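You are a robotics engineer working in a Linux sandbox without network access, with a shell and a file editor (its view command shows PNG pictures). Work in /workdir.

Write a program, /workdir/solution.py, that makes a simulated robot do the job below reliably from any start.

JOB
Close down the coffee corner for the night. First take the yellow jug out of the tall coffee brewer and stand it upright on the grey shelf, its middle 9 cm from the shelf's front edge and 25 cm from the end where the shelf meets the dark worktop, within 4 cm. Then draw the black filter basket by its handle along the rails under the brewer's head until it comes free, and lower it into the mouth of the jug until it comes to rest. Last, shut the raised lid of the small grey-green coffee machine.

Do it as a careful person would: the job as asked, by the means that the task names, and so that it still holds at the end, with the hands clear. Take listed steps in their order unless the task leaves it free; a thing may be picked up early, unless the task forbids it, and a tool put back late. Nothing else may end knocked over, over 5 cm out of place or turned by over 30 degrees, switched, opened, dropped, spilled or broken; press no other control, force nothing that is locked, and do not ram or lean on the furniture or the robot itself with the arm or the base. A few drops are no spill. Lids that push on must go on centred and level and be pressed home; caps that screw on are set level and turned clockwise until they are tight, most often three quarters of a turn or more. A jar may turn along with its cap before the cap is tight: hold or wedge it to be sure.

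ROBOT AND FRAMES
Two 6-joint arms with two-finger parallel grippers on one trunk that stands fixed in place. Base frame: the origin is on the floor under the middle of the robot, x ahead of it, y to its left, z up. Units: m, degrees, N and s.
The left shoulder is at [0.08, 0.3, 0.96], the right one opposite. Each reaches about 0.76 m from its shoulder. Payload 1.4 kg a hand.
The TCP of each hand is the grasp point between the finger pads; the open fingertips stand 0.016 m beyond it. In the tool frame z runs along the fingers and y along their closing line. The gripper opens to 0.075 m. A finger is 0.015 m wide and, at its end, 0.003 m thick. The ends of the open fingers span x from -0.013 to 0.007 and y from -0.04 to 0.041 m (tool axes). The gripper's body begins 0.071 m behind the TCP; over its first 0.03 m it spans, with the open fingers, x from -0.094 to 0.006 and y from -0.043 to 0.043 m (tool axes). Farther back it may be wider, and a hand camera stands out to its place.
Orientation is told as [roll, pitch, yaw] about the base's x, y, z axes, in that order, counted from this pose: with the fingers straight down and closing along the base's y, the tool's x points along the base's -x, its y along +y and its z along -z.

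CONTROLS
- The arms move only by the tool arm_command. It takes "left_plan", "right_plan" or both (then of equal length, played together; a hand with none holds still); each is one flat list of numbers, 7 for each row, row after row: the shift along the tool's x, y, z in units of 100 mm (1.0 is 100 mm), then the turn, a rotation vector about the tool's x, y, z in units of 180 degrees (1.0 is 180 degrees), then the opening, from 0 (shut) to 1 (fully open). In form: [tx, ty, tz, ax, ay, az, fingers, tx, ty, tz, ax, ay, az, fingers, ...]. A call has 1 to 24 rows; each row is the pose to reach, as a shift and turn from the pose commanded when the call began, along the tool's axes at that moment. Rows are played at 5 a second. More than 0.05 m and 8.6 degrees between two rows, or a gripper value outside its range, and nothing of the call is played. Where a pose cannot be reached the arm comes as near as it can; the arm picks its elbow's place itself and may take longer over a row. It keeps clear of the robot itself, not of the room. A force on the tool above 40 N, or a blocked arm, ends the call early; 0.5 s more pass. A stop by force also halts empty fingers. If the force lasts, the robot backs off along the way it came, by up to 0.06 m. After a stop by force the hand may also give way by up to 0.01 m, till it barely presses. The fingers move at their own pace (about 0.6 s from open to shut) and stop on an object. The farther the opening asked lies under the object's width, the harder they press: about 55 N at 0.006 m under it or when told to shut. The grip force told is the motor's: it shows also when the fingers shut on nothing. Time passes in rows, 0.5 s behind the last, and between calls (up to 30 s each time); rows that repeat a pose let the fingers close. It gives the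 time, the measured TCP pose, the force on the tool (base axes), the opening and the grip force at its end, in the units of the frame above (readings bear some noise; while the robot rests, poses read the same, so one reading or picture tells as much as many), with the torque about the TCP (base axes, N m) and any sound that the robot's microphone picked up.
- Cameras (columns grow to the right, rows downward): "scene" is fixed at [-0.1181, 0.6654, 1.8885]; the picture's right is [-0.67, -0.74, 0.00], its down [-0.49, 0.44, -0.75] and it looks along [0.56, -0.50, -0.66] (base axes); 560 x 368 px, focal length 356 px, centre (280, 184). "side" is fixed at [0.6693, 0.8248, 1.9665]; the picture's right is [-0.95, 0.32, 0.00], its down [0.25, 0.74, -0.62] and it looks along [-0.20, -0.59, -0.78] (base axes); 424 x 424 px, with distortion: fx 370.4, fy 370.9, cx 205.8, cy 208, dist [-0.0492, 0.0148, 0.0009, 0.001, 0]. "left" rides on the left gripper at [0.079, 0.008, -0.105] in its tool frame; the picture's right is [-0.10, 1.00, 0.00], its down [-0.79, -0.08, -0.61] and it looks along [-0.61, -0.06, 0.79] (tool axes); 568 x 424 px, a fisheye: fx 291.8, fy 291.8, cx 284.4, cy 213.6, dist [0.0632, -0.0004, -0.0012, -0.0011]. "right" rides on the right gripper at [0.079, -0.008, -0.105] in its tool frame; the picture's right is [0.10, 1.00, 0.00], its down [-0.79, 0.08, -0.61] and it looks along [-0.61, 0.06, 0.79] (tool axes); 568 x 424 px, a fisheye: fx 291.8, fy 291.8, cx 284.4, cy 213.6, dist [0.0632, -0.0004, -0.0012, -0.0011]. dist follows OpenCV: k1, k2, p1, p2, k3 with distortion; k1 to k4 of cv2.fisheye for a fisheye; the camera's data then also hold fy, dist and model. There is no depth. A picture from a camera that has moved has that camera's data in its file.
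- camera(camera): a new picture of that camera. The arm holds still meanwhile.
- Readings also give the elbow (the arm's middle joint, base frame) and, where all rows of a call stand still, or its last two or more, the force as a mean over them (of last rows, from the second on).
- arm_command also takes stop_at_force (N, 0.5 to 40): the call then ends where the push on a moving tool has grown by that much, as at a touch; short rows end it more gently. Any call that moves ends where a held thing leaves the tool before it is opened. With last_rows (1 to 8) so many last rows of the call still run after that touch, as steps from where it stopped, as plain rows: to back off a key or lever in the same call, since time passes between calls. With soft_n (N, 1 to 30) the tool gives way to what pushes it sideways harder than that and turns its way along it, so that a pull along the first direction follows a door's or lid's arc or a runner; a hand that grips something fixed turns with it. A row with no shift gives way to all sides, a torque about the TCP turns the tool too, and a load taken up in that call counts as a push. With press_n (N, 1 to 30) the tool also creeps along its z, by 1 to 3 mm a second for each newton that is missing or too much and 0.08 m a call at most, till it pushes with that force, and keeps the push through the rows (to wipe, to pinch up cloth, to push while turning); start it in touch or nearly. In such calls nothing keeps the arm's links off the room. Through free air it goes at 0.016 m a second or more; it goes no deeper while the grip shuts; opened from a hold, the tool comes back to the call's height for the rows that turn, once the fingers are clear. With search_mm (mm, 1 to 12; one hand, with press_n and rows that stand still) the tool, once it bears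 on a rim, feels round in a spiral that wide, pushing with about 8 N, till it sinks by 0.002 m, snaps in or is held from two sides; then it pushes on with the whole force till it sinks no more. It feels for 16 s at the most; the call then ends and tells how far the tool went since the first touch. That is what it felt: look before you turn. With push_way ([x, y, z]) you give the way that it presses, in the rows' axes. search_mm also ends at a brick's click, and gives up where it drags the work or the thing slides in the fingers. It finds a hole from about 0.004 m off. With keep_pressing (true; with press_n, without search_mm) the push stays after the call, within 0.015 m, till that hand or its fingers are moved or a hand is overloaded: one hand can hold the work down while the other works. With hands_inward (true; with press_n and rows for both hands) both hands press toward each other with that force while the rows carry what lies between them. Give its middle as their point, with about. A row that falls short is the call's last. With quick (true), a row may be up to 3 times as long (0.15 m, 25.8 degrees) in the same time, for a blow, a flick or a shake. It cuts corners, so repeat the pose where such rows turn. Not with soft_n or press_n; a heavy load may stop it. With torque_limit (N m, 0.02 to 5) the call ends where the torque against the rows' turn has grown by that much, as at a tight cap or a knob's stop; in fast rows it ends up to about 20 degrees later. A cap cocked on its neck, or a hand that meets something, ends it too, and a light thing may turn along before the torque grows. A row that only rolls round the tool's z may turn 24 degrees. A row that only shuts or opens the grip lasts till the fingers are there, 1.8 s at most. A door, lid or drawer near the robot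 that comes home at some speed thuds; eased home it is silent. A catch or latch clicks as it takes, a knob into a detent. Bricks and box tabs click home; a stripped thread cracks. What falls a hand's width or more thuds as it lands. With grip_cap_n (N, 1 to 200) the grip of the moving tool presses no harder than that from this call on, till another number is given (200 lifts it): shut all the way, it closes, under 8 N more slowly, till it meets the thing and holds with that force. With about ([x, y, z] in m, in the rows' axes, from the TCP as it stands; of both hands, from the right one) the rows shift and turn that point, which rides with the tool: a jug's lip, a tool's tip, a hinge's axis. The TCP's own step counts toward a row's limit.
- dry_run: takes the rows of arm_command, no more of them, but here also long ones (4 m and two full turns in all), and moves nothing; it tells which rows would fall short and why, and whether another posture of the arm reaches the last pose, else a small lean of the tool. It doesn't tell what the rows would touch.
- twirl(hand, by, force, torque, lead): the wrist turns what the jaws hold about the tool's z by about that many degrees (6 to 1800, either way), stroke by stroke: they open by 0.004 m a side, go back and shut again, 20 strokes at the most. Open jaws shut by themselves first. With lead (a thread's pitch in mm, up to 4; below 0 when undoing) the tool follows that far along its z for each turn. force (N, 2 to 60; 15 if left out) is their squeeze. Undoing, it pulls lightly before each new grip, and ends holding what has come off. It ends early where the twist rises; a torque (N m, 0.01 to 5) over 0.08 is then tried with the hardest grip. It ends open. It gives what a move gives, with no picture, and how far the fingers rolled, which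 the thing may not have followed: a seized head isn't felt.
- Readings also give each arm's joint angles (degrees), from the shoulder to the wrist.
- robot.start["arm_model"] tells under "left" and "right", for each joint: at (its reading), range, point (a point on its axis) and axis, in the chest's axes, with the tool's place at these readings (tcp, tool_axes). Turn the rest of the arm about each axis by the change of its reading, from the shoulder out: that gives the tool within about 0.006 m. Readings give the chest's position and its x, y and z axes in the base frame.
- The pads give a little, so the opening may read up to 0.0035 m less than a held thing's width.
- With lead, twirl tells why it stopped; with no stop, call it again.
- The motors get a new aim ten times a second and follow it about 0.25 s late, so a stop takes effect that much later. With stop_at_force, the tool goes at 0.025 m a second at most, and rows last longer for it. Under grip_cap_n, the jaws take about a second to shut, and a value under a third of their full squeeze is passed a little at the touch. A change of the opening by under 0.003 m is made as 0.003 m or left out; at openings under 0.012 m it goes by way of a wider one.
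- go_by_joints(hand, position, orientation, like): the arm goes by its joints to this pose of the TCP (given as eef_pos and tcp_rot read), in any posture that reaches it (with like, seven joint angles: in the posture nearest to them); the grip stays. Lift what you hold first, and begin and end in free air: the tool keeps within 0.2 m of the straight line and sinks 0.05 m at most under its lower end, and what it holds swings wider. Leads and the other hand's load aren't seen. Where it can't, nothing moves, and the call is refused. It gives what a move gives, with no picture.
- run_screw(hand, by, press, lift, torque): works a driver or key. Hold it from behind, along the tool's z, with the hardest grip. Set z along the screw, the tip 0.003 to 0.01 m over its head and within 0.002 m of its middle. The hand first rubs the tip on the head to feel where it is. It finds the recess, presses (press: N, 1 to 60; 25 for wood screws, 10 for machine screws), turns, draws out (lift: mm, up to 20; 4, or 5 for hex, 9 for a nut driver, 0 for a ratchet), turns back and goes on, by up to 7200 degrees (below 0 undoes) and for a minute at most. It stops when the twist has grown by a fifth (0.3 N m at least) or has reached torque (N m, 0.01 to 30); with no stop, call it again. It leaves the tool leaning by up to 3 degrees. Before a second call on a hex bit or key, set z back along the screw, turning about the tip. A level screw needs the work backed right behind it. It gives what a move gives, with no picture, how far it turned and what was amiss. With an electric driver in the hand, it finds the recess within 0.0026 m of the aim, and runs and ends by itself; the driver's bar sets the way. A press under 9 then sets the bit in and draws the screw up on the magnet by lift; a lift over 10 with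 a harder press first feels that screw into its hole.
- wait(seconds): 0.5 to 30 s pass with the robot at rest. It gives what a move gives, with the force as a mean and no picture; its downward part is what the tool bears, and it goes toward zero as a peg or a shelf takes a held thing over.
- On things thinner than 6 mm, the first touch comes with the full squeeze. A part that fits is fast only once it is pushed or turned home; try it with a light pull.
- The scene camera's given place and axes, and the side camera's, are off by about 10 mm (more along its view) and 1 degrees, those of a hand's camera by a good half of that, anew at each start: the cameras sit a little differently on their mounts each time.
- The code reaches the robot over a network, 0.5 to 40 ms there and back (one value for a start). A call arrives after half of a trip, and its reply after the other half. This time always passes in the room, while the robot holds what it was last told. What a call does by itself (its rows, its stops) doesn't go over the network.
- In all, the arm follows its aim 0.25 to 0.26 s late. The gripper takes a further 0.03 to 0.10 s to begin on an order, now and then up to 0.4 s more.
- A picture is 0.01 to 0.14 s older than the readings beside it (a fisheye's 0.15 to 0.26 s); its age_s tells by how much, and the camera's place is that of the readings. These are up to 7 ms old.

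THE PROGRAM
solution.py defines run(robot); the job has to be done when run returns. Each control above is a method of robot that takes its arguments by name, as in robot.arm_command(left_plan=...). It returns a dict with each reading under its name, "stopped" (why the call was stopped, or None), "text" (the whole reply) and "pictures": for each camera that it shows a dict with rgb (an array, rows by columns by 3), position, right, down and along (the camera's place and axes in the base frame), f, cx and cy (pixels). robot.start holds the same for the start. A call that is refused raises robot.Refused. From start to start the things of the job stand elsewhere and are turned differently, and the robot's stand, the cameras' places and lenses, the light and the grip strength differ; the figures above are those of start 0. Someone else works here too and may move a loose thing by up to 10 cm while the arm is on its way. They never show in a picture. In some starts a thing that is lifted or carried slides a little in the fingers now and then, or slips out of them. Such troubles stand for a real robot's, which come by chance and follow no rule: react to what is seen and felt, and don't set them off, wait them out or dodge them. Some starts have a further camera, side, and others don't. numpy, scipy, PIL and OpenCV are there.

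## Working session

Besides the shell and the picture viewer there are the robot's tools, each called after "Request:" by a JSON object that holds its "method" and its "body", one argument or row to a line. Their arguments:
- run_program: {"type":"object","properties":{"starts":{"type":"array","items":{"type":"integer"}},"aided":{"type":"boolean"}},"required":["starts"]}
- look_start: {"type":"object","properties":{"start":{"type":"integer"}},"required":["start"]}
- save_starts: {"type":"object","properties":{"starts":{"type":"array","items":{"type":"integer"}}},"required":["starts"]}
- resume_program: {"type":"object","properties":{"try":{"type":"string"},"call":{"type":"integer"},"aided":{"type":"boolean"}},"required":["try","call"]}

Start 0 reads:
time_s: 0.0
left_eef_pos: [0.397, 0.2995, 0.8845]
left_tcp_rot: [0.3, -0.1, -0.6]
left_force: [-0.3, -0.4, 0.0]
left_ft_torque: [0.0, -0.01, -0.01]
left_opening: 0.075
left_grasp_force: 0.0
left_joint angles: [0.3, 26.7, 0.0, 93.4, 59.8, 90.3, -0.3]
left_elbow: [0.199, 0.2992, 1.196]
right_eef_pos: [0.2999, -0.2458, 0.8826]
right_tcp_rot: [-0.2, 0.0, -0.2]
right_force: [-0.4, -0.3, 0.0]
right_ft_torque: [-0.02, -0.01, 0.03]
right_opening: 0.075
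right_grasp_force: 0.0
right_joint angles: [10.9, 8.1, 0.0, 118.7, 53.3, 90.2, 11.1]
right_elbow: [0.1159, -0.2888, 1.2207]
chest position: [-0.0001, 0.0, 0.96]
chest axes: [[1.0, 0.0, 0.0], [0.0, 1.0, 0.0], [0.0, 0.0, 1.0]]
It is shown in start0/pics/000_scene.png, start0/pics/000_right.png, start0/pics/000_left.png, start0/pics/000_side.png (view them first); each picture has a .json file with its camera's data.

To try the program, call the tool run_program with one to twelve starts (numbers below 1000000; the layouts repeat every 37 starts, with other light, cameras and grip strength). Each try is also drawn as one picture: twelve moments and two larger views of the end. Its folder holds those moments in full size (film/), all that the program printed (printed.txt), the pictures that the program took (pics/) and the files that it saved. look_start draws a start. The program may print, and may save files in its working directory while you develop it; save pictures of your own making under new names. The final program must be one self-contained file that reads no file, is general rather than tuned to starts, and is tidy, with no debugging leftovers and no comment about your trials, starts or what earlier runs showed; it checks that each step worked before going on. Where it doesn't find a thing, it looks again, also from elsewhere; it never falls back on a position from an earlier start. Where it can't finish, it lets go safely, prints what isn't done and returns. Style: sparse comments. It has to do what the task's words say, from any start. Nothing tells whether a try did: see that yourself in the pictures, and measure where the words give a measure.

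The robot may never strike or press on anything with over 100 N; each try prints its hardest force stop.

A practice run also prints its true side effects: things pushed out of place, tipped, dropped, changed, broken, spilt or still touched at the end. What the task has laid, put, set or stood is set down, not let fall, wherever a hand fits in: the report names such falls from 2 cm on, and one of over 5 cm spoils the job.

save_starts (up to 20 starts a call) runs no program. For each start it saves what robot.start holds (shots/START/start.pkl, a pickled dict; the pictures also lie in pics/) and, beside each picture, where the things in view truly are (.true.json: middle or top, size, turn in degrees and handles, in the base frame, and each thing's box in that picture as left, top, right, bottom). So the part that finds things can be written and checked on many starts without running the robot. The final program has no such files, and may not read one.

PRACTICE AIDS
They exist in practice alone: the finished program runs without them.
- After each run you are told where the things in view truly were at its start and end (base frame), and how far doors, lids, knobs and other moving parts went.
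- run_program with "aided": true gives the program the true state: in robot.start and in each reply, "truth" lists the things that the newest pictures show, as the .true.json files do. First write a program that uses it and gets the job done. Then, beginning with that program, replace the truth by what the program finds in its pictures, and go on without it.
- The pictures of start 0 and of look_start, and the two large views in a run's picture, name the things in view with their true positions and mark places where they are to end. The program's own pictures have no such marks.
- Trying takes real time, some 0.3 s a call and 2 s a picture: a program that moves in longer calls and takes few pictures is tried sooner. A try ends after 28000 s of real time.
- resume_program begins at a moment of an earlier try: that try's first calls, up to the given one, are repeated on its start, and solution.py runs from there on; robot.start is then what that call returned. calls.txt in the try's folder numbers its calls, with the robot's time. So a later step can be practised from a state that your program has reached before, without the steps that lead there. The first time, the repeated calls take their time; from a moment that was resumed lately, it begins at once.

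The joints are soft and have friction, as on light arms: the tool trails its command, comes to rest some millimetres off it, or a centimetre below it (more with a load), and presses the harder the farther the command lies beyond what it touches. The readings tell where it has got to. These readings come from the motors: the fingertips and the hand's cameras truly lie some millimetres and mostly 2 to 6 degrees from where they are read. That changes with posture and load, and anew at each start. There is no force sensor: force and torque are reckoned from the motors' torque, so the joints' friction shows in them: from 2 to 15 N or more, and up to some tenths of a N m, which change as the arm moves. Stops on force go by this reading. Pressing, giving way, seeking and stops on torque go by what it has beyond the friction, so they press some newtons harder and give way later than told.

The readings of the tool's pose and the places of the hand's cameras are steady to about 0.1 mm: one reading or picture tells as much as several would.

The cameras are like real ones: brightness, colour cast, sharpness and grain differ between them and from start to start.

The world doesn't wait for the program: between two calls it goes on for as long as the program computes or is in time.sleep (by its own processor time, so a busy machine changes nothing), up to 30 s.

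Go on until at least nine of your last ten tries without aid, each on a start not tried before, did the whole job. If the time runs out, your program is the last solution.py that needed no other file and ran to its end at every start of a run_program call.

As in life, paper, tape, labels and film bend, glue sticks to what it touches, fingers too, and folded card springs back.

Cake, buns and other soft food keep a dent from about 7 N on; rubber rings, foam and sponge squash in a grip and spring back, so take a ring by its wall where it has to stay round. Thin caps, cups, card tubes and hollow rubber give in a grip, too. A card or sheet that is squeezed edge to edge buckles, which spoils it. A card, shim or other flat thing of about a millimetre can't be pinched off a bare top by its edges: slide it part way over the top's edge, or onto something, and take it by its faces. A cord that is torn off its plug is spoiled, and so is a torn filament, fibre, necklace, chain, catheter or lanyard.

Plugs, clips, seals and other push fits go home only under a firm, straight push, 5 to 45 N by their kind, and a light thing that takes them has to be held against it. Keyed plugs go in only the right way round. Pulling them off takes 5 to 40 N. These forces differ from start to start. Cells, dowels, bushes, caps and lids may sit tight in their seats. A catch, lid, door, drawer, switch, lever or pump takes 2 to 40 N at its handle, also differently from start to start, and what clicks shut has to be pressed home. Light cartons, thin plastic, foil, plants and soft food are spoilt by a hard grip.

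```bash
cd /workdir; ls -laR . | head -50; cat start0/pics/*.json; nproc; free -g; python3 -c "import cv2, scipy, numpy; print(cv2.__version__, scipy.__version__, numpy.__version__)"; pip list 2>/dev/null
```

```text
.:
total 16
drwxr-xr-x  4 agent agent 4096 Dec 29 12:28 .
drwxr-xr-x 22 root  root  4096 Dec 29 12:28 ..
drwxr-xr-x  2 agent agent 4096 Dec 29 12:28 pics
drwxr-xr-x  3 agent agent 4096 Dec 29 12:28 start0

./pics:
total 8
drwxr-xr-x 2 agent agent 4096 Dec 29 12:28 .
drwxr-xr-x 4 agent agent 4096 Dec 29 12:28 ..

./start0:
total 12
drwxr-xr-x 3 agent agent 4096 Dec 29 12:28 .
drwxr-xr-x 4 agent agent 4096 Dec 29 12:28 ..
drwxr-xr-x 2 agent agent 4096 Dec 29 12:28 pics

./start0/pics:
total 1232
drwxr-xr-x 2 agent agent   4096 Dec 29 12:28 .
drwxr-xr-x 3 agent agent   4096 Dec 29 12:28 ..
-rw-r--r-- 1 agent agent    277 Jan  1  1970 000_left.json
-rw-r--r-- 1 agent agent 311301 Jan  1  1970 000_left.png
-rw-r--r-- 1 agent agent    276 Jan  1  1970 000_right.json
-rw-r--r-- 1 agent agent 329666 Jan  1  1970 000_right.png
-rw-r--r-- 1 agent agent    200 Jan  1  1970 000_scene.json
-rw-r--r-- 1 agent agent 327951 Jan  1  1970 000_scene.png
-rw-r--r-- 1 agent agent    274 Jan  1  1970 000_side.json
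-rw-r--r-- 1 agent agent 258007 Jan  1  1970 000_side.png
{"position": [0.3184, 0.3056, 0.9896], "right": [0.1072, 0.9942, 0.0065], "down": [0.7845, -0.0886, 0.6137], "along": [0.6107, -0.0607, -0.7895], "f": 291.8, "cx": 284.4, "cy": 213.6, "fy": 291.8, "dist": [0.0632, -0.0004, -0.0012, -0.0011], "model": "fisheye", "age_s": 0.226}{"position": [0.2196, -0.2517, 0.9869], "right": [-0.094, 0.9956, -0.0032], "down": [0.7873, 0.0762, 0.6119], "along": [0.6095, 0.0549, -0.791], "f": 291.8, "cx": 284.4, "cy": 213.6, "fy": 291.8, "dist": [0.0632, -0.0004, -0.0012, -0.0011], "model": "fisheye", "age_s": 0.232}{"position": [-0.1181, 0.6654, 1.8885], "right": [-0.6679, -0.7443, 0.0], "down": [-0.4946, 0.4438, -0.7473], "along": [0.5562, -0.4991, -0.6645], "f": 356.4, "cx": 280.0, "cy": 184.0, "age_s": 0.092}{"position": [0.6693, 0.8248, 1.9665], "right": [-0.9463, 0.3232, 0.0], "down": [0.2532, 0.7415, -0.6214], "along": [-0.2008, -0.588, -0.7835], "f": 370.4, "cx": 205.8, "cy": 208.0, "fy": 370.9, "dist": [-0.0492, 0.0148, 0.0009, 0.001, 0], "model": "radial", "age_s": 0.079}2
               total        used        free      shared  buff/cache   available
Mem:               3           0           3           0           0           3
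Swap:              0           0           0
4.12.0 1.16.1 2.3.5
```

View /workdir/start0/pics/000_scene.png

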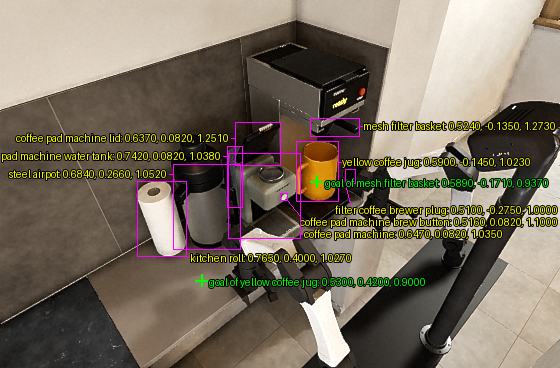

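View /workdir/start0/pics/000_side.png

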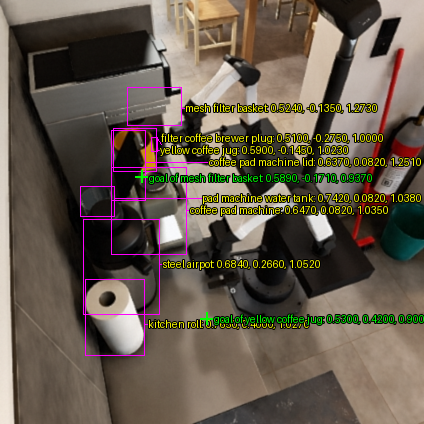

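View /workdir/start0/pics/000_left.png

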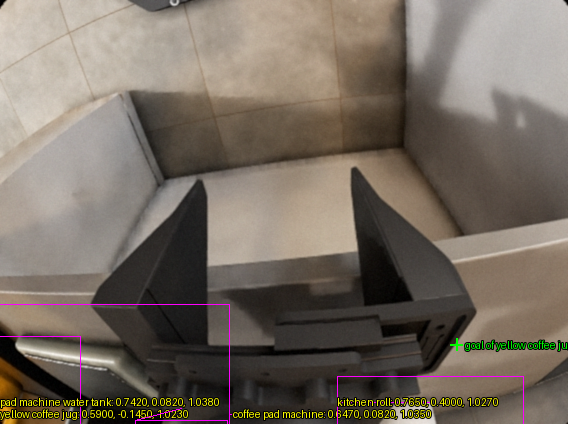

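View /workdir/start0/pics/000_right.png

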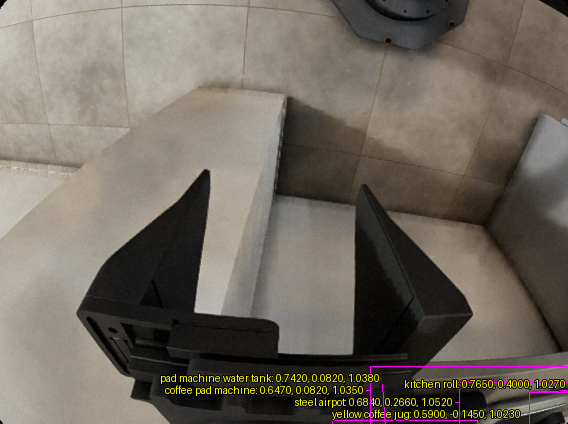

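Request:
{"method": "save_starts", "body": {
  "starts": [0,1,2,3,4,5,6,7,8,9,10,11,12,13,14,15,16,17,18,19]
}}

```text
shots/0: start.pkl, pics/000_scene.true.json, pics/000_right.true.json, pics/000_left.true.json, pics/000_side.true.json
shots/1: start.pkl, pics/000_scene.true.json, pics/000_right.true.json, pics/000_left.true.json, pics/000_side.true.json
shots/2: start.pkl, pics/000_scene.true.json, pics/000_right.true.json, pics/000_left.true.json, pics/000_side.true.json
shots/3: start.pkl, pics/000_scene.true.json, pics/000_right.true.json, pics/000_left.true.json, pics/000_side.true.json
shots/4: start.pkl, pics/000_scene.true.json, pics/000_right.true.json, pics/000_left.true.json, pics/000_side.true.json
shots/5: start.pkl, pics/000_scene.true.json, pics/000_right.true.json, pics/000_left.true.json, pics/000_side.true.json
shots/6: start.pkl, pics/000_scene.true.json, pics/000_right.true.json, pics/000_left.true.json, pics/000_side.true.json
shots/7: start.pkl, pics/000_scene.true.json, pics/000_right.true.json, pics/000_left.true.json, pics/000_side.true.json
shots/8: start.pkl, pics/000_scene.true.json, pics/000_right.true.json, pics/000_left.true.json, pics/000_side.true.json
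shots/9: start.pkl, pics/000_scene.true.json, pics/000_right.true.json, pics/000_left.true.json, pics/000_side.true.json
shots/10: start.pkl, pics/000_scene.true.json, pics/000_right.true.json, pics/000_left.true.json, pics/000_side.true.json
shots/11: start.pkl, pics/000_scene.true.json, pics/000_right.true.json, pics/000_left.true.json, pics/000_side.true.json
shots/12: start.pkl, pics/000_scene.true.json, pics/000_right.true.json, pics/000_left.true.json, pics/000_side.true.json
shots/13: start.pkl, pics/000_scene.true.json, pics/000_right.true.json, pics/000_left.true.json, pics/000_side.true.json
shots/14: start.pkl, pics/000_scene.true.json, pics/000_right.true.json, pics/000_left.true.json, pics/000_side.true.json
shots/15: start.pkl, pics/000_scene.true.json, pics/000_right.true.json, pics/000_left.true.json, pics/000_side.true.json
shots/16: start.pkl, pics/000_scene.true.json, pics/000_right.true.json, pics/000_left.true.json, pics/000_side.true.json
shots/17: start.pkl, pics/000_scene.true.json, pics/000_right.true.json, pics/000_left.true.json, pics/000_side.true.json
shots/18: start.pkl, pics/000_scene.true.json, pics/000_right.true.json, pics/000_left.true.json, pics/000_side.true.json
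shots/19: start.pkl, pics/000_scene.true.json, pics/000_right.true.json, pics/000_left.true.json, pics/000_side.true.json
```

Request:
{"method": "look_start", "body": {
  "start": 1
}}

```text
time_s: 0.0
left_eef_pos: [0.398, 0.3, 0.8856]
left_tcp_rot: [-0.4, -0.3, -0.2]
left_force: [0.3, -0.4, 0.1]
left_ft_torque: [-0.01, 0.03, -0.03]
left_opening: 0.075
left_grasp_force: 0.0
left_joint angles: [-0.2, 26.7, 0.0, 93.2, 59.8, 89.6, -0.3]
left_elbow: [0.1991, 0.2999, 1.196]
right_eef_pos: [0.3065, -0.2983, 0.8844]
right_tcp_rot: [0.2, -0.2, 0.5]
right_force: [0.7, -0.2, 0.0]
right_ft_torque: [0.01, -0.02, 0.02]
right_opening: 0.075
right_grasp_force: 0.1
right_joint angles: [0.3, 8.0, 0.0, 118.3, 53.5, 89.8, -0.2]
right_elbow: [0.117, -0.2999, 1.2211]
chest position: [0.0, 0.0001, 0.96]
chest axes: [[1.0, 0.0, 0.0], [0.0, 1.0, 0.0], [0.0, 0.0, 1.0]]
pictures: runs/002_start1/pics/000_scene.png, runs/002_start1/pics/000_right.png, runs/002_start1/pics/000_left.png, runs/002_start1/pics/000_side.png
```

Request:
{"method": "save_starts", "body": {
  "starts": [20,21,22,23,24,25,26,27,28,29,30,31,32,33,34,35,36]
}}

```text
shots/20: start.pkl, pics/000_scene.true.json, pics/000_right.true.json, pics/000_left.true.json, pics/000_side.true.json
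shots/21: start.pkl, pics/000_scene.true.json, pics/000_right.true.json, pics/000_left.true.json, pics/000_side.true.json
shots/22: start.pkl, pics/000_scene.true.json, pics/000_right.true.json, pics/000_left.true.json, pics/000_side.true.json
shots/23: start.pkl, pics/000_scene.true.json, pics/000_right.true.json, pics/000_left.true.json, pics/000_side.true.json
shots/24: start.pkl, pics/000_scene.true.json, pics/000_right.true.json, pics/000_left.true.json, pics/000_side.true.json
shots/25: start.pkl, pics/000_scene.true.json, pics/000_right.true.json, pics/000_left.true.json, pics/000_side.true.json
shots/26: start.pkl, pics/000_scene.true.json, pics/000_right.true.json, pics/000_left.true.json, pics/000_side.true.json
shots/27: start.pkl, pics/000_scene.true.json, pics/000_right.true.json, pics/000_left.true.json, pics/000_side.true.json
shots/28: start.pkl, pics/000_scene.true.json, pics/000_right.true.json, pics/000_left.true.json, pics/000_side.true.json
shots/29: start.pkl, pics/000_scene.true.json, pics/000_right.true.json, pics/000_left.true.json, pics/000_side.true.json
shots/30: start.pkl, pics/000_scene.true.json, pics/000_right.true.json, pics/000_left.true.json, pics/000_side.true.json
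shots/31: start.pkl, pics/000_scene.true.json, pics/000_right.true.json, pics/000_left.true.json, pics/000_side.true.json
shots/32: start.pkl, pics/000_scene.true.json, pics/000_right.true.json, pics/000_left.true.json, pics/000_side.true.json
shots/33: start.pkl, pics/000_scene.true.json, pics/000_right.true.json, pics/000_left.true.json, pics/000_side.true.json
shots/34: start.pkl, pics/000_scene.true.json, pics/000_right.true.json, pics/000_left.true.json, pics/000_side.true.json
shots/35: start.pkl, pics/000_scene.true.json, pics/000_right.true.json, pics/000_left.true.json, pics/000_side.true.json
shots/36: start.pkl, pics/000_scene.true.json, pics/000_right.true.json, pics/000_left.true.json, pics/000_side.true.json
```

```bash
cd /workdir; ls shots/0 shots/0/pics; python3 -m json.tool shots/0/pics/000_scene.true.json; python3 -c "
import pickle
s=pickle.load(open('shots/0/start.pkl','rb'))
for k,v in s.items():
    if k=='pictures':
        for c,p in v.items(): print(c,{a:(b if a!='rgb' else b.shape) for a,b in p.items()})
    else: print(k,repr(v))
"
```

```text
shots/0:
pics
start.pkl

shots/0/pics:
000_left.json
000_left.png
000_left.true.json
000_right.json
000_right.png
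000_right.true.json
000_scene.json
000_scene.png
000_scene.true.json
000_side.json
000_side.png
000_side.true.json
{
    "time_s": 0.0,
    "things": [
        {
            "name": "yellow coffee jug",
            "centre": [
                0.59,
                -0.145,
                1.023
            ],
            "size": [
                0.185,
                0.133,
                0.19
            ],
            "yaw": 88.0,
            "tilt": 0,
            "foot_top_z": [
                0.928,
                1.118
            ],
            "handles": [
                [
                    0.593,
                    -0.063,
                    1.033
                ]
            ],
            "box": [
                296,
                141,
                338,
                201
            ]
        },
        {
            "name": "coffee shelf",
            "top": [
                0.55,
                0.3,
                0.9
            ],
            "size": [
                0.6,
                0.18
            ],
            "yaw": -90.0
        },
        {
            "name": "mesh filter basket",
            "centre": [
                0.524,
                -0.135,
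                1.273
            ],
            "size": [
                0.176,
                0.213,
                0.086
            ],
            "yaw": -90.0,
            "tilt": 0,
            "foot_top_z": [
                1.23,
                1.316
            ],
            "handles": [
                [
                    0.456,
                    -0.135,
                    1.301
                ]
            ],
            "box": [
                310,
                118,
                359,
                136
            ]
        },
        {
            "name": "coffee pad machine lid",
            "centre": [
                0.637,
                0.082,
                1.251
            ],
            "handles": [
                [
                    0.594,
                    0.082,
                    1.324
                ]
            ],
            "moves": "turns",
            "axis": [
                0.0,
                1.0,
                0.0
            ],
            "pivot": [
                0.665,
                0.082,
                1.185
            ],
            "now": 60.0,
            "shut_open": [
                0.0,
                95.0
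            ],
            "box": [
                235,
                122,
                280,
                165
            ]
        },
        {
            "name": "filter coffee brewer plug",
            "centre": [
                0.51,
                -0.275,
                1.0
            ],
            "size": [
                0.036,
                0.04,
                0.043
            ],
            "yaw": -180.0,
            "tilt": 90,
            "foot_top_z": [
                0.98,
                1.02
            ],
            "box": [
                345,
                169,
                355,
                183
            ]
        },
        {
            "name": "coffee pad machine brew button",
            "centre": [
                0.516,
                0.082,
                1.1
            ],
            "handles": [
                [
                    0.512,
                    0.082,
                    1.1
                ]
            ],
            "moves": "slides",
            "axis": [
                1.0,
                0.0,
                0.0
            ],
            "now": -0.0,
            "shut_open": [
                0.0,
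                0.004
            ],
            "box": [
                280,
                193,
                287,
                200
            ]
        },
        {
            "name": "steel airpot",
            "centre": [
                0.684,
                0.266,
                1.052
            ],
            "size": [
                0.202,
                0.215,
                0.304
            ],
            "yaw": -152.0,
            "tilt": 0,
            "foot_top_z": [
                0.9,
                1.204
            ],
            "handles": [
                [
                    0.613,
                    0.209,
                    1.07
                ]
            ],
            "box": [
                173,
                164,
                240,
                249
            ]
        },
        {
            "name": "coffee pad machine",
            "centre": [
                0.647,
                0.082,
                1.035
            ],
            "size": [
                0.15,
                0.285,
                0.27
            ],
            "yaw": -90.0,
            "tilt": 0,
            "foot_top_z": [
                0.9,
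                1.17
            ],
            "box": [
                228,
                153,
                300,
                238
            ]
        },
        {
            "name": "kitchen roll",
            "centre": [
                0.765,
                0.4,
                1.027
            ],
            "size": [
                0.104,
                0.104,
                0.255
            ],
            "yaw": -90.0,
            "tilt": 0,
            "foot_top_z": [
                0.9,
                1.155
            ],
            "box": [
                137,
                181,
                186,
                256
            ]
        },
        {
            "name": "pad machine water tank",
            "centre": [
                0.742,
                0.082,
                1.038
            ],
            "size": [
                0.092,
                0.092,
                0.235
            ],
            "yaw": -90.0,
            "tilt": 0,
            "foot_top_z": [
                0.92,
                1.155
            ],
            "box": [
                227,
                146,
                242,
                207
            ]
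        }
    ]
}
stopped None
text 'time_s: 0.0\nleft_eef_pos: [0.397, 0.2995, 0.8845]\nleft_tcp_rot: [0.3, -0.1, -0.6]\nleft_force: [-0.3, -0.4, 0.0]\nleft_ft_torque: [0.0, -0.01, -0.01]\nleft_opening: 0.075\nleft_grasp_force: 0.0\nleft_joint angles: [0.3, 26.7, 0.0, 93.4, 59.8, 90.3, -0.3]\nleft_elbow: [0.199, 0.2992, 1.196]\nright_eef_pos: [0.2999, -0.2458, 0.8826]\nright_tcp_rot: [-0.2, 0.0, -0.2]\nright_force: [-0.4, -0.3, 0.0]\nright_ft_torque: [-0.02, -0.01, 0.03]\nright_opening: 0.075\nright_grasp_force: 0.0\nright_joint angles: [10.9, 8.1, 0.0, 118.7, 53.3, 90.2, 11.1]\nright_elbow: [0.1159, -0.2888, 1.2207]\nchest position: [-0.0001, 0.0, 0.96]\nchest axes: [[1.0, 0.0, 0.0], [0.0, 1.0, 0.0], [0.0, 0.0, 1.0]]'
time_s 0.0
left_eef_pos [0.397, 0.2995, 0.8845]
left_tcp_rot [0.3, -0.1, -0.6]
left_force [-0.3, -0.4, 0.0]
left_ft_torque [0.0, -0.01, -0.01]
left_opening 0.075
left_grasp_force 0.0
left_joint angles [0.3, 26.7, 0.0, 93.4, 59.8, 90.3, -0.3]
left_elbow [0.199, 0.2992, 1.196]
right_eef_pos [0.2999, -0.2458, 0.8826]
right_tcp_rot [-0.2, 0.0, -0.2]
right_force [-0.4, -0.3, 0.0]
right_ft_torque [-0.02, -0.01, 0.03]
right_opening 0.075
right_grasp_force 0.0
right_joint angles [10.9, 8.1, 0.0, 118.7, 53.3, 90.2, 11.1]
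right_elbow [0.1159, -0.2888, 1.2207]
chest position [-0.0001, 0.0, 0.96]
chest axes [[1.0, 0.0, 0.0], [0.0, 1.0, 0.0], [0.0, 0.0, 1.0]]
scene {'position': array([-0.1181,  0.6654,  1.8885]), 'right': array([-0.6679, -0.7443,  0.    ]), 'down': array([-0.4946,  0.4438, -0.7473]), 'along': array([ 0.5562, -0.4991, -0.6645]), 'f': 356.4, 'cx': 280.0, 'cy': 184.0, 'age_s': 0.092, 'rgb': (368, 560, 3)}
right {'position': array([ 0.2196, -0.2517,  0.9869]), 'right': array([-0.094 ,  0.9956, -0.0032]), 'down': array([0.7873, 0.0762, 0.6119]), 'along': array([ 0.6095,  0.0549, -0.791 ]), 'f': 291.8, 'cx': 284.4, 'cy': 213.6, 'fy': 291.8, 'dist': array([ 0.0632, -0.0004, -0.0012, -0.0011]), 'model': 'fisheye', 'age_s': 0.232, 'rgb': (424, 568, 3)}
left {'position': array([0.3184, 0.3056, 0.9896]), 'right': array([0.1072, 0.9942, 0.0065]), 'down': array([ 0.7845, -0.0886,  0.6137]), 'along': array([ 0.6107, -0.0607, -0.7895]), 'f': 291.8, 'cx': 284.4, 'cy': 213.6, 'fy': 291.8, 'dist': array([ 0.0632, -0.0004, -0.0012, -0.0011]), 'model': 'fisheye', 'age_s': 0.226, 'rgb': (424, 568, 3)}
side {'position': array([0.6693, 0.8248, 1.9665]), 'right': array([-0.9463,  0.3232,  0.    ]), 'down': array([ 0.2532,  0.7415, -0.6214]), 'along': array([-0.2008, -0.588 , -0.7835]), 'f': 370.4, 'cx': 205.8, 'cy': 208.0, 'fy': 370.9, 'dist': array([-0.0492,  0.0148,  0.0009,  0.001 ,  0.    ]), 'model': 'radial', 'age_s': 0.079, 'rgb': (424, 424, 3)}
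arm_model {'left': {'at': [0.3, 26.7, 0.0, 93.4, 59.8, 90.32, -0.27], 'range': [[-148.0, 173.0], [-88.0, 118.0], [0.0, 0.0], [2.0, 175.0], [-88.0, 88.0], [2.0, 178.0], [-118.0, 118.0]], 'point': [[0.06, 0.3, -0.0409], [0.08, 0.2999, 0.0], [0.08, 0.2999, 0.0], [0.1986, 0.2993, 0.2359], [0.4407, 0.298, 0.1649], [0.4803, 0.2978, 0.091], [0.4409, 0.2982, 0.0556]], 'axis': [[0.0, 0.0, -1.0], [0.0052, 1.0, 0.0], [0.0, 0.0, 0.0], [0.0052, 1.0, 0.0], [0.0052, 1.0, 0.0], [1.0, -0.0052, 0.0018], [-0.0018, -0.0056, 1.0]], 'slides': [False, False, False, False, False, False, False], 'tcp': [0.3971, 0.2994, -0.0755], 'tool_axes': [[-1.0, 0.0098, -0.0018], [0.0098, 0.9999, 0.0056], [0.0018, 0.0056, -1.0]]}, 'right': {'at': [10.89, 8.08, 0.0, 118.67, 53.34, 90.21, 11.11], 'range': [[-148.0, 173.0], [-88.0, 118.0], [0.0, 0.0], [2.0, 175.0], [-88.0, 88.0], [2.0, 178.0], [-118.0, 118.0]], 'point': [[0.06, -0.3, -0.0409], [0.0796, -0.2962, 0.0], [0.0796, -0.2962, 0.0], [0.1161, -0.2892, 0.2614], [0.3441, -0.2453, 0.1629], [0.3828, -0.2379, 0.0888], [0.344, -0.2455, 0.0536]], 'axis': [[0.0, 0.0, 1.0], [-0.189, 0.982, 0.0], [0.0, 0.0, 0.0], [-0.189, 0.982, 0.0], [-0.189, 0.982, 0.0], [-0.982, -0.189, 0.0015], [-0.0008, -0.0039, -1.0]], 'slides': [False, False, False, False, False, False, False], 'tcp': [0.2999, -0.2458, -0.0774], 'tool_axes': [[-1.0, 0.0037, 0.0007], [0.0037, 1.0, -0.0039], [-0.0008, -0.0039, -1.0]]}}
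```

```bash
cd /workdir; mkdir -p dev; cat > dev/tab.py <<'E'
import json,pickle,glob,numpy as np
for s in range(37):
    T={}
    for f in glob.glob(f'shots/{s}/pics/*.true.json'):
        for t in json.load(open(f))['things']: T[t['name']]=t
    st=pickle.load(open(f'shots/{s}/start.pkl','rb'))
    j=T['yellow coffee jug'];b=T['mesh filter basket'];l=T['coffee pad machine lid'];sh=T.get('coffee shelf',{});m=T['coffee pad machine']
    print(s,'jug',j['centre'],j['yaw'],j['handles'][0],'|bask',b['centre'],b['yaw'],b['handles'][0],'|lid',l['pivot'],l['now'],m['yaw'],'|sh',sh.get('top'),sh.get('yaw'),'side' in st['pictures'])
print()
for s in range(37):
    T={}
    for f in glob.glob(f'shots/{s}/pics/*.true.json'):
        for t in json.load(open(f))['things']: T[t['name']]=t
    st=pickle.load(open(f'shots/{s}/start.pkl','rb'))
    p=st['pictures']['scene']
    print(s,'air',T['steel airpot']['centre'],T['steel airpot']['yaw'],'roll',T['kitchen roll']['centre'],'L',st['left_eef_pos'],'R',st['right_eef_pos'],'cam',p['position'],p['f'],p['rgb'].shape[:2], len(T))
E
python3 dev/tab.py
```

```text
0 jug [0.59, -0.145, 1.023] 88.0 [0.593, -0.063, 1.033] |bask [0.524, -0.135, 1.273] -90.0 [0.456, -0.135, 1.301] |lid [0.665, 0.082, 1.185] 60.0 -90.0 |sh [0.55, 0.3, 0.9] -90.0 True
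1 jug [0.56, -0.227, 1.023] 25.0 [0.634, -0.192, 1.033] |bask [0.524, -0.235, 1.273] -90.0 [0.456, -0.235, 1.301] |lid [0.665, -0.018, 1.185] 60.0 -90.0 |sh [0.55, 0.2, 0.9] -90.0 True
2 jug [0.556, -0.251, 1.023] 14.0 [0.636, -0.231, 1.033] |bask [0.524, -0.235, 1.273] -90.0 [0.456, -0.235, 1.301] |lid [0.665, -0.018, 1.185] 60.0 -90.0 |sh [0.55, 0.2, 0.9] -90.0 True
3 jug [0.596, -0.323, 1.023] -76.0 [0.617, -0.402, 1.033] |bask [0.524, -0.335, 1.273] -90.0 [0.456, -0.335, 1.301] |lid [0.665, -0.118, 1.185] 60.0 -90.0 |sh [0.55, 0.1, 0.9] -90.0 True
4 jug [0.556, -0.266, 1.023] 0.0 [0.638, -0.267, 1.033] |bask [0.524, -0.235, 1.273] -90.0 [0.456, -0.235, 1.301] |lid [0.665, -0.018, 1.185] 60.0 -90.0 |sh [0.55, 0.2, 0.9] -90.0 True
5 jug [0.547, -0.206, 1.023] 23.0 [0.623, -0.174, 1.033] |bask [0.524, -0.235, 1.273] -90.0 [0.456, -0.235, 1.301] |lid [0.665, -0.018, 1.185] 60.0 -90.0 |sh [0.55, 0.2, 0.9] -90.0 True
6 jug [0.563, -0.213, 1.023] 22.0 [0.639, -0.183, 1.033] |bask [0.524, -0.235, 1.273] -90.0 [0.456, -0.235, 1.301] |lid [0.665, -0.018, 1.185] 60.0 -90.0 |sh [0.55, 0.2, 0.9] -90.0 True
7 jug [0.56, -0.249, 1.023] 15.0 [0.639, -0.229, 1.033] |bask [0.524, -0.235, 1.273] -90.0 [0.456, -0.235, 1.301] |lid [0.665, -0.018, 1.185] 60.0 -90.0 |sh [0.55, 0.2, 0.9] -90.0 True
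8 jug [0.561, -0.13, 1.023] -77.0 [0.579, -0.209, 1.033] |bask [0.524, -0.135, 1.273] -90.0 [0.456, -0.135, 1.301] |lid [0.665, 0.082, 1.185] 60.0 -90.0 |sh [0.55, 0.3, 0.9] -90.0 True
9 jug [0.562, -0.248, 1.023] 91.0 [0.561, -0.166, 1.033] |bask [0.524, -0.235, 1.273] -90.0 [0.456, -0.235, 1.301] |lid [0.665, -0.018, 1.185] 60.0 -90.0 |sh [0.55, 0.2, 0.9] -90.0 True
10 jug [0.593, -0.208, 1.023] -89.0 [0.594, -0.29, 1.033] |bask [0.524, -0.235, 1.273] -90.0 [0.456, -0.235, 1.301] |lid [0.665, -0.018, 1.185] 60.0 -90.0 |sh [0.55, 0.2, 0.9] -90.0 True
11 jug [0.536, -0.22, 1.023] -111.0 [0.507, -0.296, 1.033] |bask [0.524, -0.235, 1.273] -90.0 [0.456, -0.235, 1.301] |lid [0.665, -0.018, 1.185] 60.0 -90.0 |sh [0.55, 0.2, 0.9] -90.0 True
12 jug [0.541, -0.321, 1.023] -165.0 [0.462, -0.342, 1.033] |bask [0.524, -0.335, 1.273] -90.0 [0.456, -0.335, 1.301] |lid [0.665, -0.118, 1.185] 60.0 -90.0 |sh [0.55, 0.1, 0.9] -90.0 True
13 jug [0.567, -0.248, 1.023] -90.0 [0.568, -0.33, 1.033] |bask [0.524, -0.235, 1.273] -90.0 [0.456, -0.235, 1.301] |lid [0.665, -0.018, 1.185] 60.0 -90.0 |sh [0.55, 0.2, 0.9] -90.0 True
14 jug [0.556, -0.247, 1.023] -91.0 [0.555, -0.329, 1.033] |bask [0.524, -0.235, 1.273] -90.0 [0.456, -0.235, 1.301] |lid [0.665, -0.018, 1.185] 60.0 -90.0 |sh [0.55, 0.2, 0.9] -90.0 True
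15 jug [0.586, -0.227, 1.023] -67.0 [0.618, -0.303, 1.033] |bask [0.524, -0.235, 1.273] -90.0 [0.456, -0.235, 1.301] |lid [0.665, -0.018, 1.185] 60.0 -90.0 |sh [0.55, 0.2, 0.9] -90.0 True
16 jug [0.556, -0.286, 1.023] 176.0 [0.474, -0.28, 1.033] |bask [0.524, -0.285, 1.273] -90.0 [0.456, -0.285, 1.301] |lid [0.665, -0.068, 1.185] 60.0 -90.0 |sh [0.55, 0.15, 0.9] -90.0 True
17 jug [0.558, -0.243, 1.023] 19.0 [0.635, -0.217, 1.033] |bask [0.524, -0.235, 1.273] -90.0 [0.456, -0.235, 1.301] |lid [0.665, -0.018, 1.185] 60.0 -90.0 |sh [0.55, 0.2, 0.9] -90.0 True
18 jug [0.599, -0.176, 1.023] 59.0 [0.641, -0.106, 1.033] |bask [0.524, -0.185, 1.273] -90.0 [0.456, -0.185, 1.301] |lid [0.665, 0.032, 1.185] 60.0 -90.0 |sh [0.55, 0.25, 0.9] -90.0 True
19 jug [0.561, -0.297, 1.023] -180.0 [0.479, -0.297, 1.033] |bask [0.524, -0.335, 1.273] -90.0 [0.456, -0.335, 1.301] |lid [0.665, -0.118, 1.185] 60.0 -90.0 |sh [0.55, 0.1, 0.9] -90.0 True
20 jug [0.579, -0.113, 1.023] -95.0 [0.571, -0.195, 1.033] |bask [0.524, -0.135, 1.273] -90.0 [0.456, -0.135, 1.301] |lid [0.665, 0.082, 1.185] 60.0 -90.0 |sh [0.55, 0.3, 0.9] -90.0 True
21 jug [0.525, -0.259, 1.023] -96.0 [0.517, -0.34, 1.033] |bask [0.474, -0.285, 1.273] -90.0 [0.406, -0.285, 1.301] |lid [0.615, -0.068, 1.185] 60.0 -90.0 |sh [0.5, 0.15, 0.9] -90.0 True
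22 jug [0.563, -0.221, 1.023] 36.0 [0.63, -0.173, 1.033] |bask [0.524, -0.235, 1.273] -90.0 [0.456, -0.235, 1.301] |lid [0.665, -0.018, 1.185] 60.0 -90.0 |sh [0.55, 0.2, 0.9] -90.0 True
23 jug [0.546, -0.229, 1.023] -162.0 [0.469, -0.255, 1.033] |bask [0.524, -0.235, 1.273] -90.0 [0.456, -0.235, 1.301] |lid [0.665, -0.018, 1.185] 60.0 -90.0 |sh [0.55, 0.2, 0.9] -90.0 True
24 jug [0.56, -0.219, 1.023] 87.0 [0.564, -0.137, 1.033] |bask [0.524, -0.235, 1.273] -90.0 [0.456, -0.235, 1.301] |lid [0.665, -0.018, 1.185] 60.0 -90.0 |sh [0.55, 0.2, 0.9] -90.0 True
25 jug [0.537, -0.228, 1.023] -5.0 [0.619, -0.235, 1.033] |bask [0.524, -0.235, 1.273] -90.0 [0.456, -0.235, 1.301] |lid [0.665, -0.018, 1.185] 60.0 -90.0 |sh [0.55, 0.2, 0.9] -90.0 True
26 jug [0.54, -0.173, 1.023] 5.0 [0.622, -0.166, 1.033] |bask [0.524, -0.185, 1.273] -90.0 [0.456, -0.185, 1.301] |lid [0.665, 0.032, 1.185] 60.0 -90.0 |sh [0.55, 0.25, 0.9] -90.0 True
27 jug [0.557, -0.206, 1.023] 1.0 [0.639, -0.204, 1.033] |bask [0.524, -0.235, 1.273] -90.0 [0.456, -0.235, 1.301] |lid [0.665, -0.018, 1.185] 60.0 -90.0 |sh [0.55, 0.2, 0.9] -90.0 True
28 jug [0.566, -0.206, 1.023] -3.0 [0.648, -0.21, 1.033] |bask [0.524, -0.235, 1.273] -90.0 [0.456, -0.235, 1.301] |lid [0.665, -0.018, 1.185] 60.0 -90.0 |sh [0.55, 0.2, 0.9] -90.0 True
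29 jug [0.561, -0.306, 1.023] 6.0 [0.642, -0.298, 1.033] |bask [0.524, -0.335, 1.273] -90.0 [0.456, -0.335, 1.301] |lid [0.665, -0.118, 1.185] 60.0 -90.0 |sh [0.55, 0.1, 0.9] -90.0 True
30 jug [0.519, -0.27, 1.023] -107.0 [0.495, -0.348, 1.033] |bask [0.474, -0.285, 1.273] -90.0 [0.406, -0.285, 1.301] |lid [0.615, -0.068, 1.185] 60.0 -90.0 |sh [0.5, 0.15, 0.9] -90.0 True
31 jug [0.583, -0.229, 1.023] -113.0 [0.55, -0.304, 1.033] |bask [0.524, -0.235, 1.273] -90.0 [0.456, -0.235, 1.301] |lid [0.665, -0.018, 1.185] 60.0 -90.0 |sh [0.55, 0.2, 0.9] -90.0 True
32 jug [0.556, -0.269, 1.023] -139.0 [0.495, -0.324, 1.033] |bask [0.524, -0.285, 1.273] -90.0 [0.456, -0.285, 1.301] |lid [0.665, -0.068, 1.185] 60.0 -90.0 |sh [0.55, 0.15, 0.9] -90.0 True
33 jug [0.563, -0.099, 1.023] -170.0 [0.483, -0.113, 1.033] |bask [0.524, -0.135, 1.273] -90.0 [0.456, -0.135, 1.301] |lid [0.665, 0.082, 1.185] 60.0 -90.0 |sh [0.55, 0.3, 0.9] -90.0 True
34 jug [0.575, -0.214, 1.023] -28.0 [0.647, -0.253, 1.033] |bask [0.524, -0.235, 1.273] -90.0 [0.456, -0.235, 1.301] |lid [0.665, -0.018, 1.185] 60.0 -90.0 |sh [0.55, 0.2, 0.9] -90.0 True
35 jug [0.55, -0.201, 1.023] -92.0 [0.548, -0.283, 1.033] |bask [0.524, -0.235, 1.273] -90.0 [0.456, -0.235, 1.301] |lid [0.665, -0.018, 1.185] 60.0 -90.0 |sh [0.55, 0.2, 0.9] -90.0 True
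36 jug [0.54, -0.246, 1.023] 166.0 [0.46, -0.227, 1.033] |bask [0.524, -0.235, 1.273] -90.0 [0.456, -0.235, 1.301] |lid [0.665, -0.018, 1.185] 60.0 -90.0 |sh [0.55, 0.2, 0.9] -90.0 True

0 air [0.684, 0.266, 1.052] -152.0 roll [0.765, 0.4, 1.027] L [0.397, 0.2995, 0.8845] R [0.2999, -0.2458, 0.8826] cam [-0.1181  0.6654  1.8885] 356.4 (368, 560) 10
1 air [0.684, 0.166, 1.052] -152.0 roll [0.765, 0.3, 1.027] L [0.398, 0.3, 0.8856] R [0.3065, -0.2983, 0.8844] cam [0.3776 0.6773 2.0004] 321.0 (368, 560) 10
2 air [0.684, 0.166, 1.052] -152.0 roll [0.765, 0.3, 1.027] L [0.3973, 0.2978, 0.8848] R [0.3067, -0.3008, 0.8842] cam [-0.0543  0.6231  1.8488] 329.5 (368, 560) 10
3 air [0.684, 0.066, 1.052] -152.0 roll [0.765, 0.2, 1.027] L [0.3963, 0.2973, 0.8857] R [0.3078, -0.2998, 0.8847] cam [-0.1594 -0.5803  1.687 ] 331.9 (368, 560) 11
4 air [0.684, 0.166, 1.052] -152.0 roll [0.765, 0.3, 1.027] L [0.3976, 0.2972, 0.8851] R [0.3067, -0.2983, 0.8842] cam [-0.2387  0.9787  1.9076] 443.6 (368, 560) 9
5 air [0.684, 0.166, 1.052] -152.0 roll [0.765, 0.3, 1.027] L [0.3942, 0.2975, 0.8932] R [0.3086, -0.2989, 0.8849] cam [0.6963 0.7489 1.9048] 331.7 (368, 560) 10
6 air [0.684, 0.166, 1.052] -152.0 roll [0.765, 0.3, 1.027] L [0.3965, 0.3016, 0.8855] R [0.3064, -0.2987, 0.8843] cam [0.5641 0.935  2.2482] 445.0 (368, 560) 10
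7 air [0.684, 0.166, 1.052] -152.0 roll [0.765, 0.3, 1.027] L [0.3999, 0.2978, 0.8895] R [0.3069, -0.3018, 0.8846] cam [-0.4486  1.2229  2.1412] 505.5 (368, 560) 9
8 air [0.684, 0.266, 1.052] -152.0 roll [0.765, 0.4, 1.027] L [0.394, 0.3004, 0.887] R [0.3894, -0.2219, 0.8858] cam [-0.2777  1.0739  1.8739] 449.5 (368, 560) 11
9 air [0.684, 0.166, 1.052] -152.0 roll [0.765, 0.3, 1.027] L [0.3964, 0.299, 0.8851] R [0.3069, -0.299, 0.8844] cam [-0.0802  0.7428  1.6964] 323.0 (368, 560) 10
10 air [0.684, 0.166, 1.052] -152.0 roll [0.765, 0.3, 1.027] L [0.3967, 0.2974, 0.8854] R [0.3074, -0.2999, 0.8845] cam [-0.0395  0.904   2.1473] 443.9 (368, 560) 9
11 air [0.684, 0.166, 1.052] -152.0 roll [0.765, 0.3, 1.027] L [0.3976, 0.2976, 0.885] R [0.3056, -0.2993, 0.8846] cam [0.0648 0.7673 2.2934] 459.7 (368, 560) 8
12 air [0.684, 0.066, 1.052] -152.0 roll [0.765, 0.2, 1.027] L [0.3956, 0.2975, 0.8884] R [0.3064, -0.3002, 0.8845] cam [0.6554 0.8873 2.1636] 443.0 (368, 560) 11
13 air [0.684, 0.166, 1.052] -152.0 roll [0.765, 0.3, 1.027] L [0.397, 0.297, 0.8845] R [0.3053, -0.299, 0.8845] cam [-0.1401  1.0465  1.9052] 434.4 (368, 560) 8
14 air [0.684, 0.166, 1.052] -152.0 roll [0.765, 0.3, 1.027] L [0.3942, 0.2974, 0.8903] R [0.3068, -0.3006, 0.8843] cam [-0.1277 -0.5071  1.7406] 318.0 (368, 560) 10
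15 air [0.684, 0.166, 1.052] -152.0 roll [0.765, 0.3, 1.027] L [0.3993, 0.2978, 0.8854] R [0.3065, -0.2997, 0.8844] cam [0.1191 0.8526 1.7078] 300.5 (368, 560) 10
16 air [0.684, 0.116, 1.052] -152.0 roll [0.765, 0.25, 1.027] L [0.3983, 0.2978, 0.8851] R [0.3064, -0.2994, 0.8843] cam [0.4711 0.1217 2.1873] 377.4 (368, 560) 9
17 air [0.684, 0.166, 1.052] -152.0 roll [0.765, 0.3, 1.027] L [0.3965, 0.2977, 0.8852] R [0.3069, -0.2997, 0.8842] cam [-0.176   0.9715  1.9714] 438.4 (368, 560) 9
18 air [0.684, 0.216, 1.052] -152.0 roll [0.765, 0.35, 1.027] L [0.3965, 0.2975, 0.885] R [0.3065, -0.2994, 0.8844] cam [-0.055   0.829   1.7151] 326.6 (368, 560) 9
19 air [0.684, 0.066, 1.052] -152.0 roll [0.765, 0.2, 1.027] L [0.3966, 0.2972, 0.8853] R [0.3075, -0.2978, 0.8846] cam [0.2141 0.6315 1.9023] 307.3 (368, 560) 11
20 air [0.684, 0.266, 1.052] -152.0 roll [0.765, 0.4, 1.027] L [0.3976, 0.3005, 0.8864] R [0.3879, -0.2211, 0.8852] cam [-0.1946  0.7371  1.7034] 348.7 (368, 560) 11
21 air [0.634, 0.116, 1.052] -152.0 roll [0.715, 0.25, 1.027] L [0.3071, 0.2982, 0.8844] R [0.3064, -0.2981, 0.8845] cam [-0.1851 -0.3807  1.8618] 505.5 (368, 560) 10
22 air [0.684, 0.166, 1.052] -152.0 roll [0.765, 0.3, 1.027] L [0.3971, 0.2976, 0.8854] R [0.3072, -0.2986, 0.8846] cam [-0.0397  0.6467  1.8459] 328.4 (368, 560) 10
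23 air [0.684, 0.166, 1.052] -152.0 roll [0.765, 0.3, 1.027] L [0.3977, 0.2979, 0.8851] R [0.3052, -0.2972, 0.8843] cam [0.0697 0.8387 1.7164] 308.8 (368, 560) 10
24 air [0.684, 0.166, 1.052] -152.0 roll [0.765, 0.3, 1.027] L [0.3981, 0.2971, 0.8849] R [0.306, -0.2991, 0.8842] cam [0.5574 0.9289 2.2457] 436.9 (368, 560) 10
25 air [0.684, 0.166, 1.052] -152.0 roll [0.765, 0.3, 1.027] L [0.3965, 0.2971, 0.8856] R [0.3071, -0.3003, 0.8847] cam [0.5093 0.479  2.1187] 343.8 (368, 560) 9
26 air [0.684, 0.216, 1.052] -152.0 roll [0.765, 0.35, 1.027] L [0.3981, 0.298, 0.886] R [0.3079, -0.301, 0.8847] cam [-0.0709  0.8244  1.7193] 327.8 (368, 560) 10
27 air [0.684, 0.166, 1.052] -152.0 roll [0.765, 0.3, 1.027] L [0.3974, 0.2975, 0.8855] R [0.3069, -0.3005, 0.8843] cam [-0.0458  0.67    1.8305] 329.1 (368, 560) 10
28 air [0.684, 0.166, 1.052] -152.0 roll [0.765, 0.3, 1.027] L [0.3974, 0.2992, 0.8861] R [0.3074, -0.2993, 0.8845] cam [-0.0187  0.6392  1.8755] 330.5 (368, 560) 8
29 air [0.684, 0.066, 1.052] -152.0 roll [0.765, 0.2, 1.027] L [0.3981, 0.2973, 0.8849] R [0.3065, -0.2987, 0.8843] cam [-0.2434 -0.4663  1.6986] 341.3 (368, 560) 11
30 air [0.634, 0.116, 1.052] -152.0 roll [0.715, 0.25, 1.027] L [0.3085, 0.2982, 0.8859] R [0.3073, -0.298, 0.8844] cam [-0.2083 -0.535   1.699 ] 340.2 (368, 560) 10
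31 air [0.684, 0.166, 1.052] -152.0 roll [0.765, 0.3, 1.027] L [0.3979, 0.2975, 0.8857] R [0.3065, -0.2994, 0.8844] cam [0.0198 0.8106 1.6862] 309.5 (368, 560) 10
32 air [0.684, 0.116, 1.052] -152.0 roll [0.765, 0.25, 1.027] L [0.3981, 0.3013, 0.8857] R [0.3073, -0.2994, 0.8844] cam [0.4635 0.2503 2.17  ] 370.9 (368, 560) 11
33 air [0.684, 0.266, 1.052] -152.0 roll [0.765, 0.4, 1.027] L [0.3984, 0.3014, 0.8865] R [0.3881, -0.2213, 0.8857] cam [-0.029   0.9371  2.2045] 451.2 (368, 560) 9
34 air [0.684, 0.166, 1.052] -152.0 roll [0.765, 0.3, 1.027] L [0.3979, 0.2976, 0.8853] R [0.306, -0.297, 0.8844] cam [0.0204 0.6033 1.9276] 333.3 (368, 560) 10
35 air [0.684, 0.166, 1.052] -152.0 roll [0.765, 0.3, 1.027] L [0.398, 0.2977, 0.886] R [0.3075, -0.2988, 0.8846] cam [-1.8000e-03  6.6720e-01  1.8643e+00] 327.5 (368, 560) 10
36 air [0.684, 0.166, 1.052] -152.0 roll [0.765, 0.3, 1.027] L [0.3974, 0.3019, 0.8852] R [0.3058, -0.2971, 0.8843] cam [-0.3566  1.3291  2.0948] 505.5 (368, 560) 9
```

```bash
cd /workdir; cat > dev/mont.py <<'E'
import sys,cv2,numpy as np
def mont(files,out,cols=3,scale=1.0,labels=None):
    ims=[cv2.imread(f) if isinstance(f,str) else f for f in files]
    h=max(i.shape[0] for i in ims);w=max(i.shape[1] for i in ims)
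    rows=(len(ims)+cols-1)//cols
    M=np.zeros((rows*h,cols*w,3),np.uint8)
    for k,i in enumerate(ims):
        i=i.copy()
        if labels: cv2.putText(i,str(labels[k]),(5,18),cv2.FONT_HERSHEY_SIMPLEX,0.6,(0,255,0),2)
        M[k//cols*h:k//cols*h+i.shape[0],k%cols*w:k%cols*w+i.shape[1]]=i
    if scale!=1: M=cv2.resize(M,None,fx=scale,fy=scale,interpolation=cv2.INTER_AREA if scale<1 else cv2.INTER_CUBIC)
    cv2.imwrite(out,M)
if __name__=='__main__':
    mont(sys.argv[4:],sys.argv[1],int(sys.argv[2]),float(sys.argv[3]),[f.split('/')[-1][:-4] if 'shots' not in f else f.split('/')[1] for f in sys.argv[4:]])
E
python3 dev/mont.py dev/m.png 3 1 shots/{0,1,2,3,4,5,6,7,8}/pics/000_scene.png
python3 -c "
import cv2
i=cv2.imread('shots/0/pics/000_scene.png')[30:290,120:420]
cv2.imwrite('dev/z.png',cv2.resize(i,None,fx=4,fy=4,interpolation=cv2.INTER_CUBIC))"
```

```text
(no output)
```

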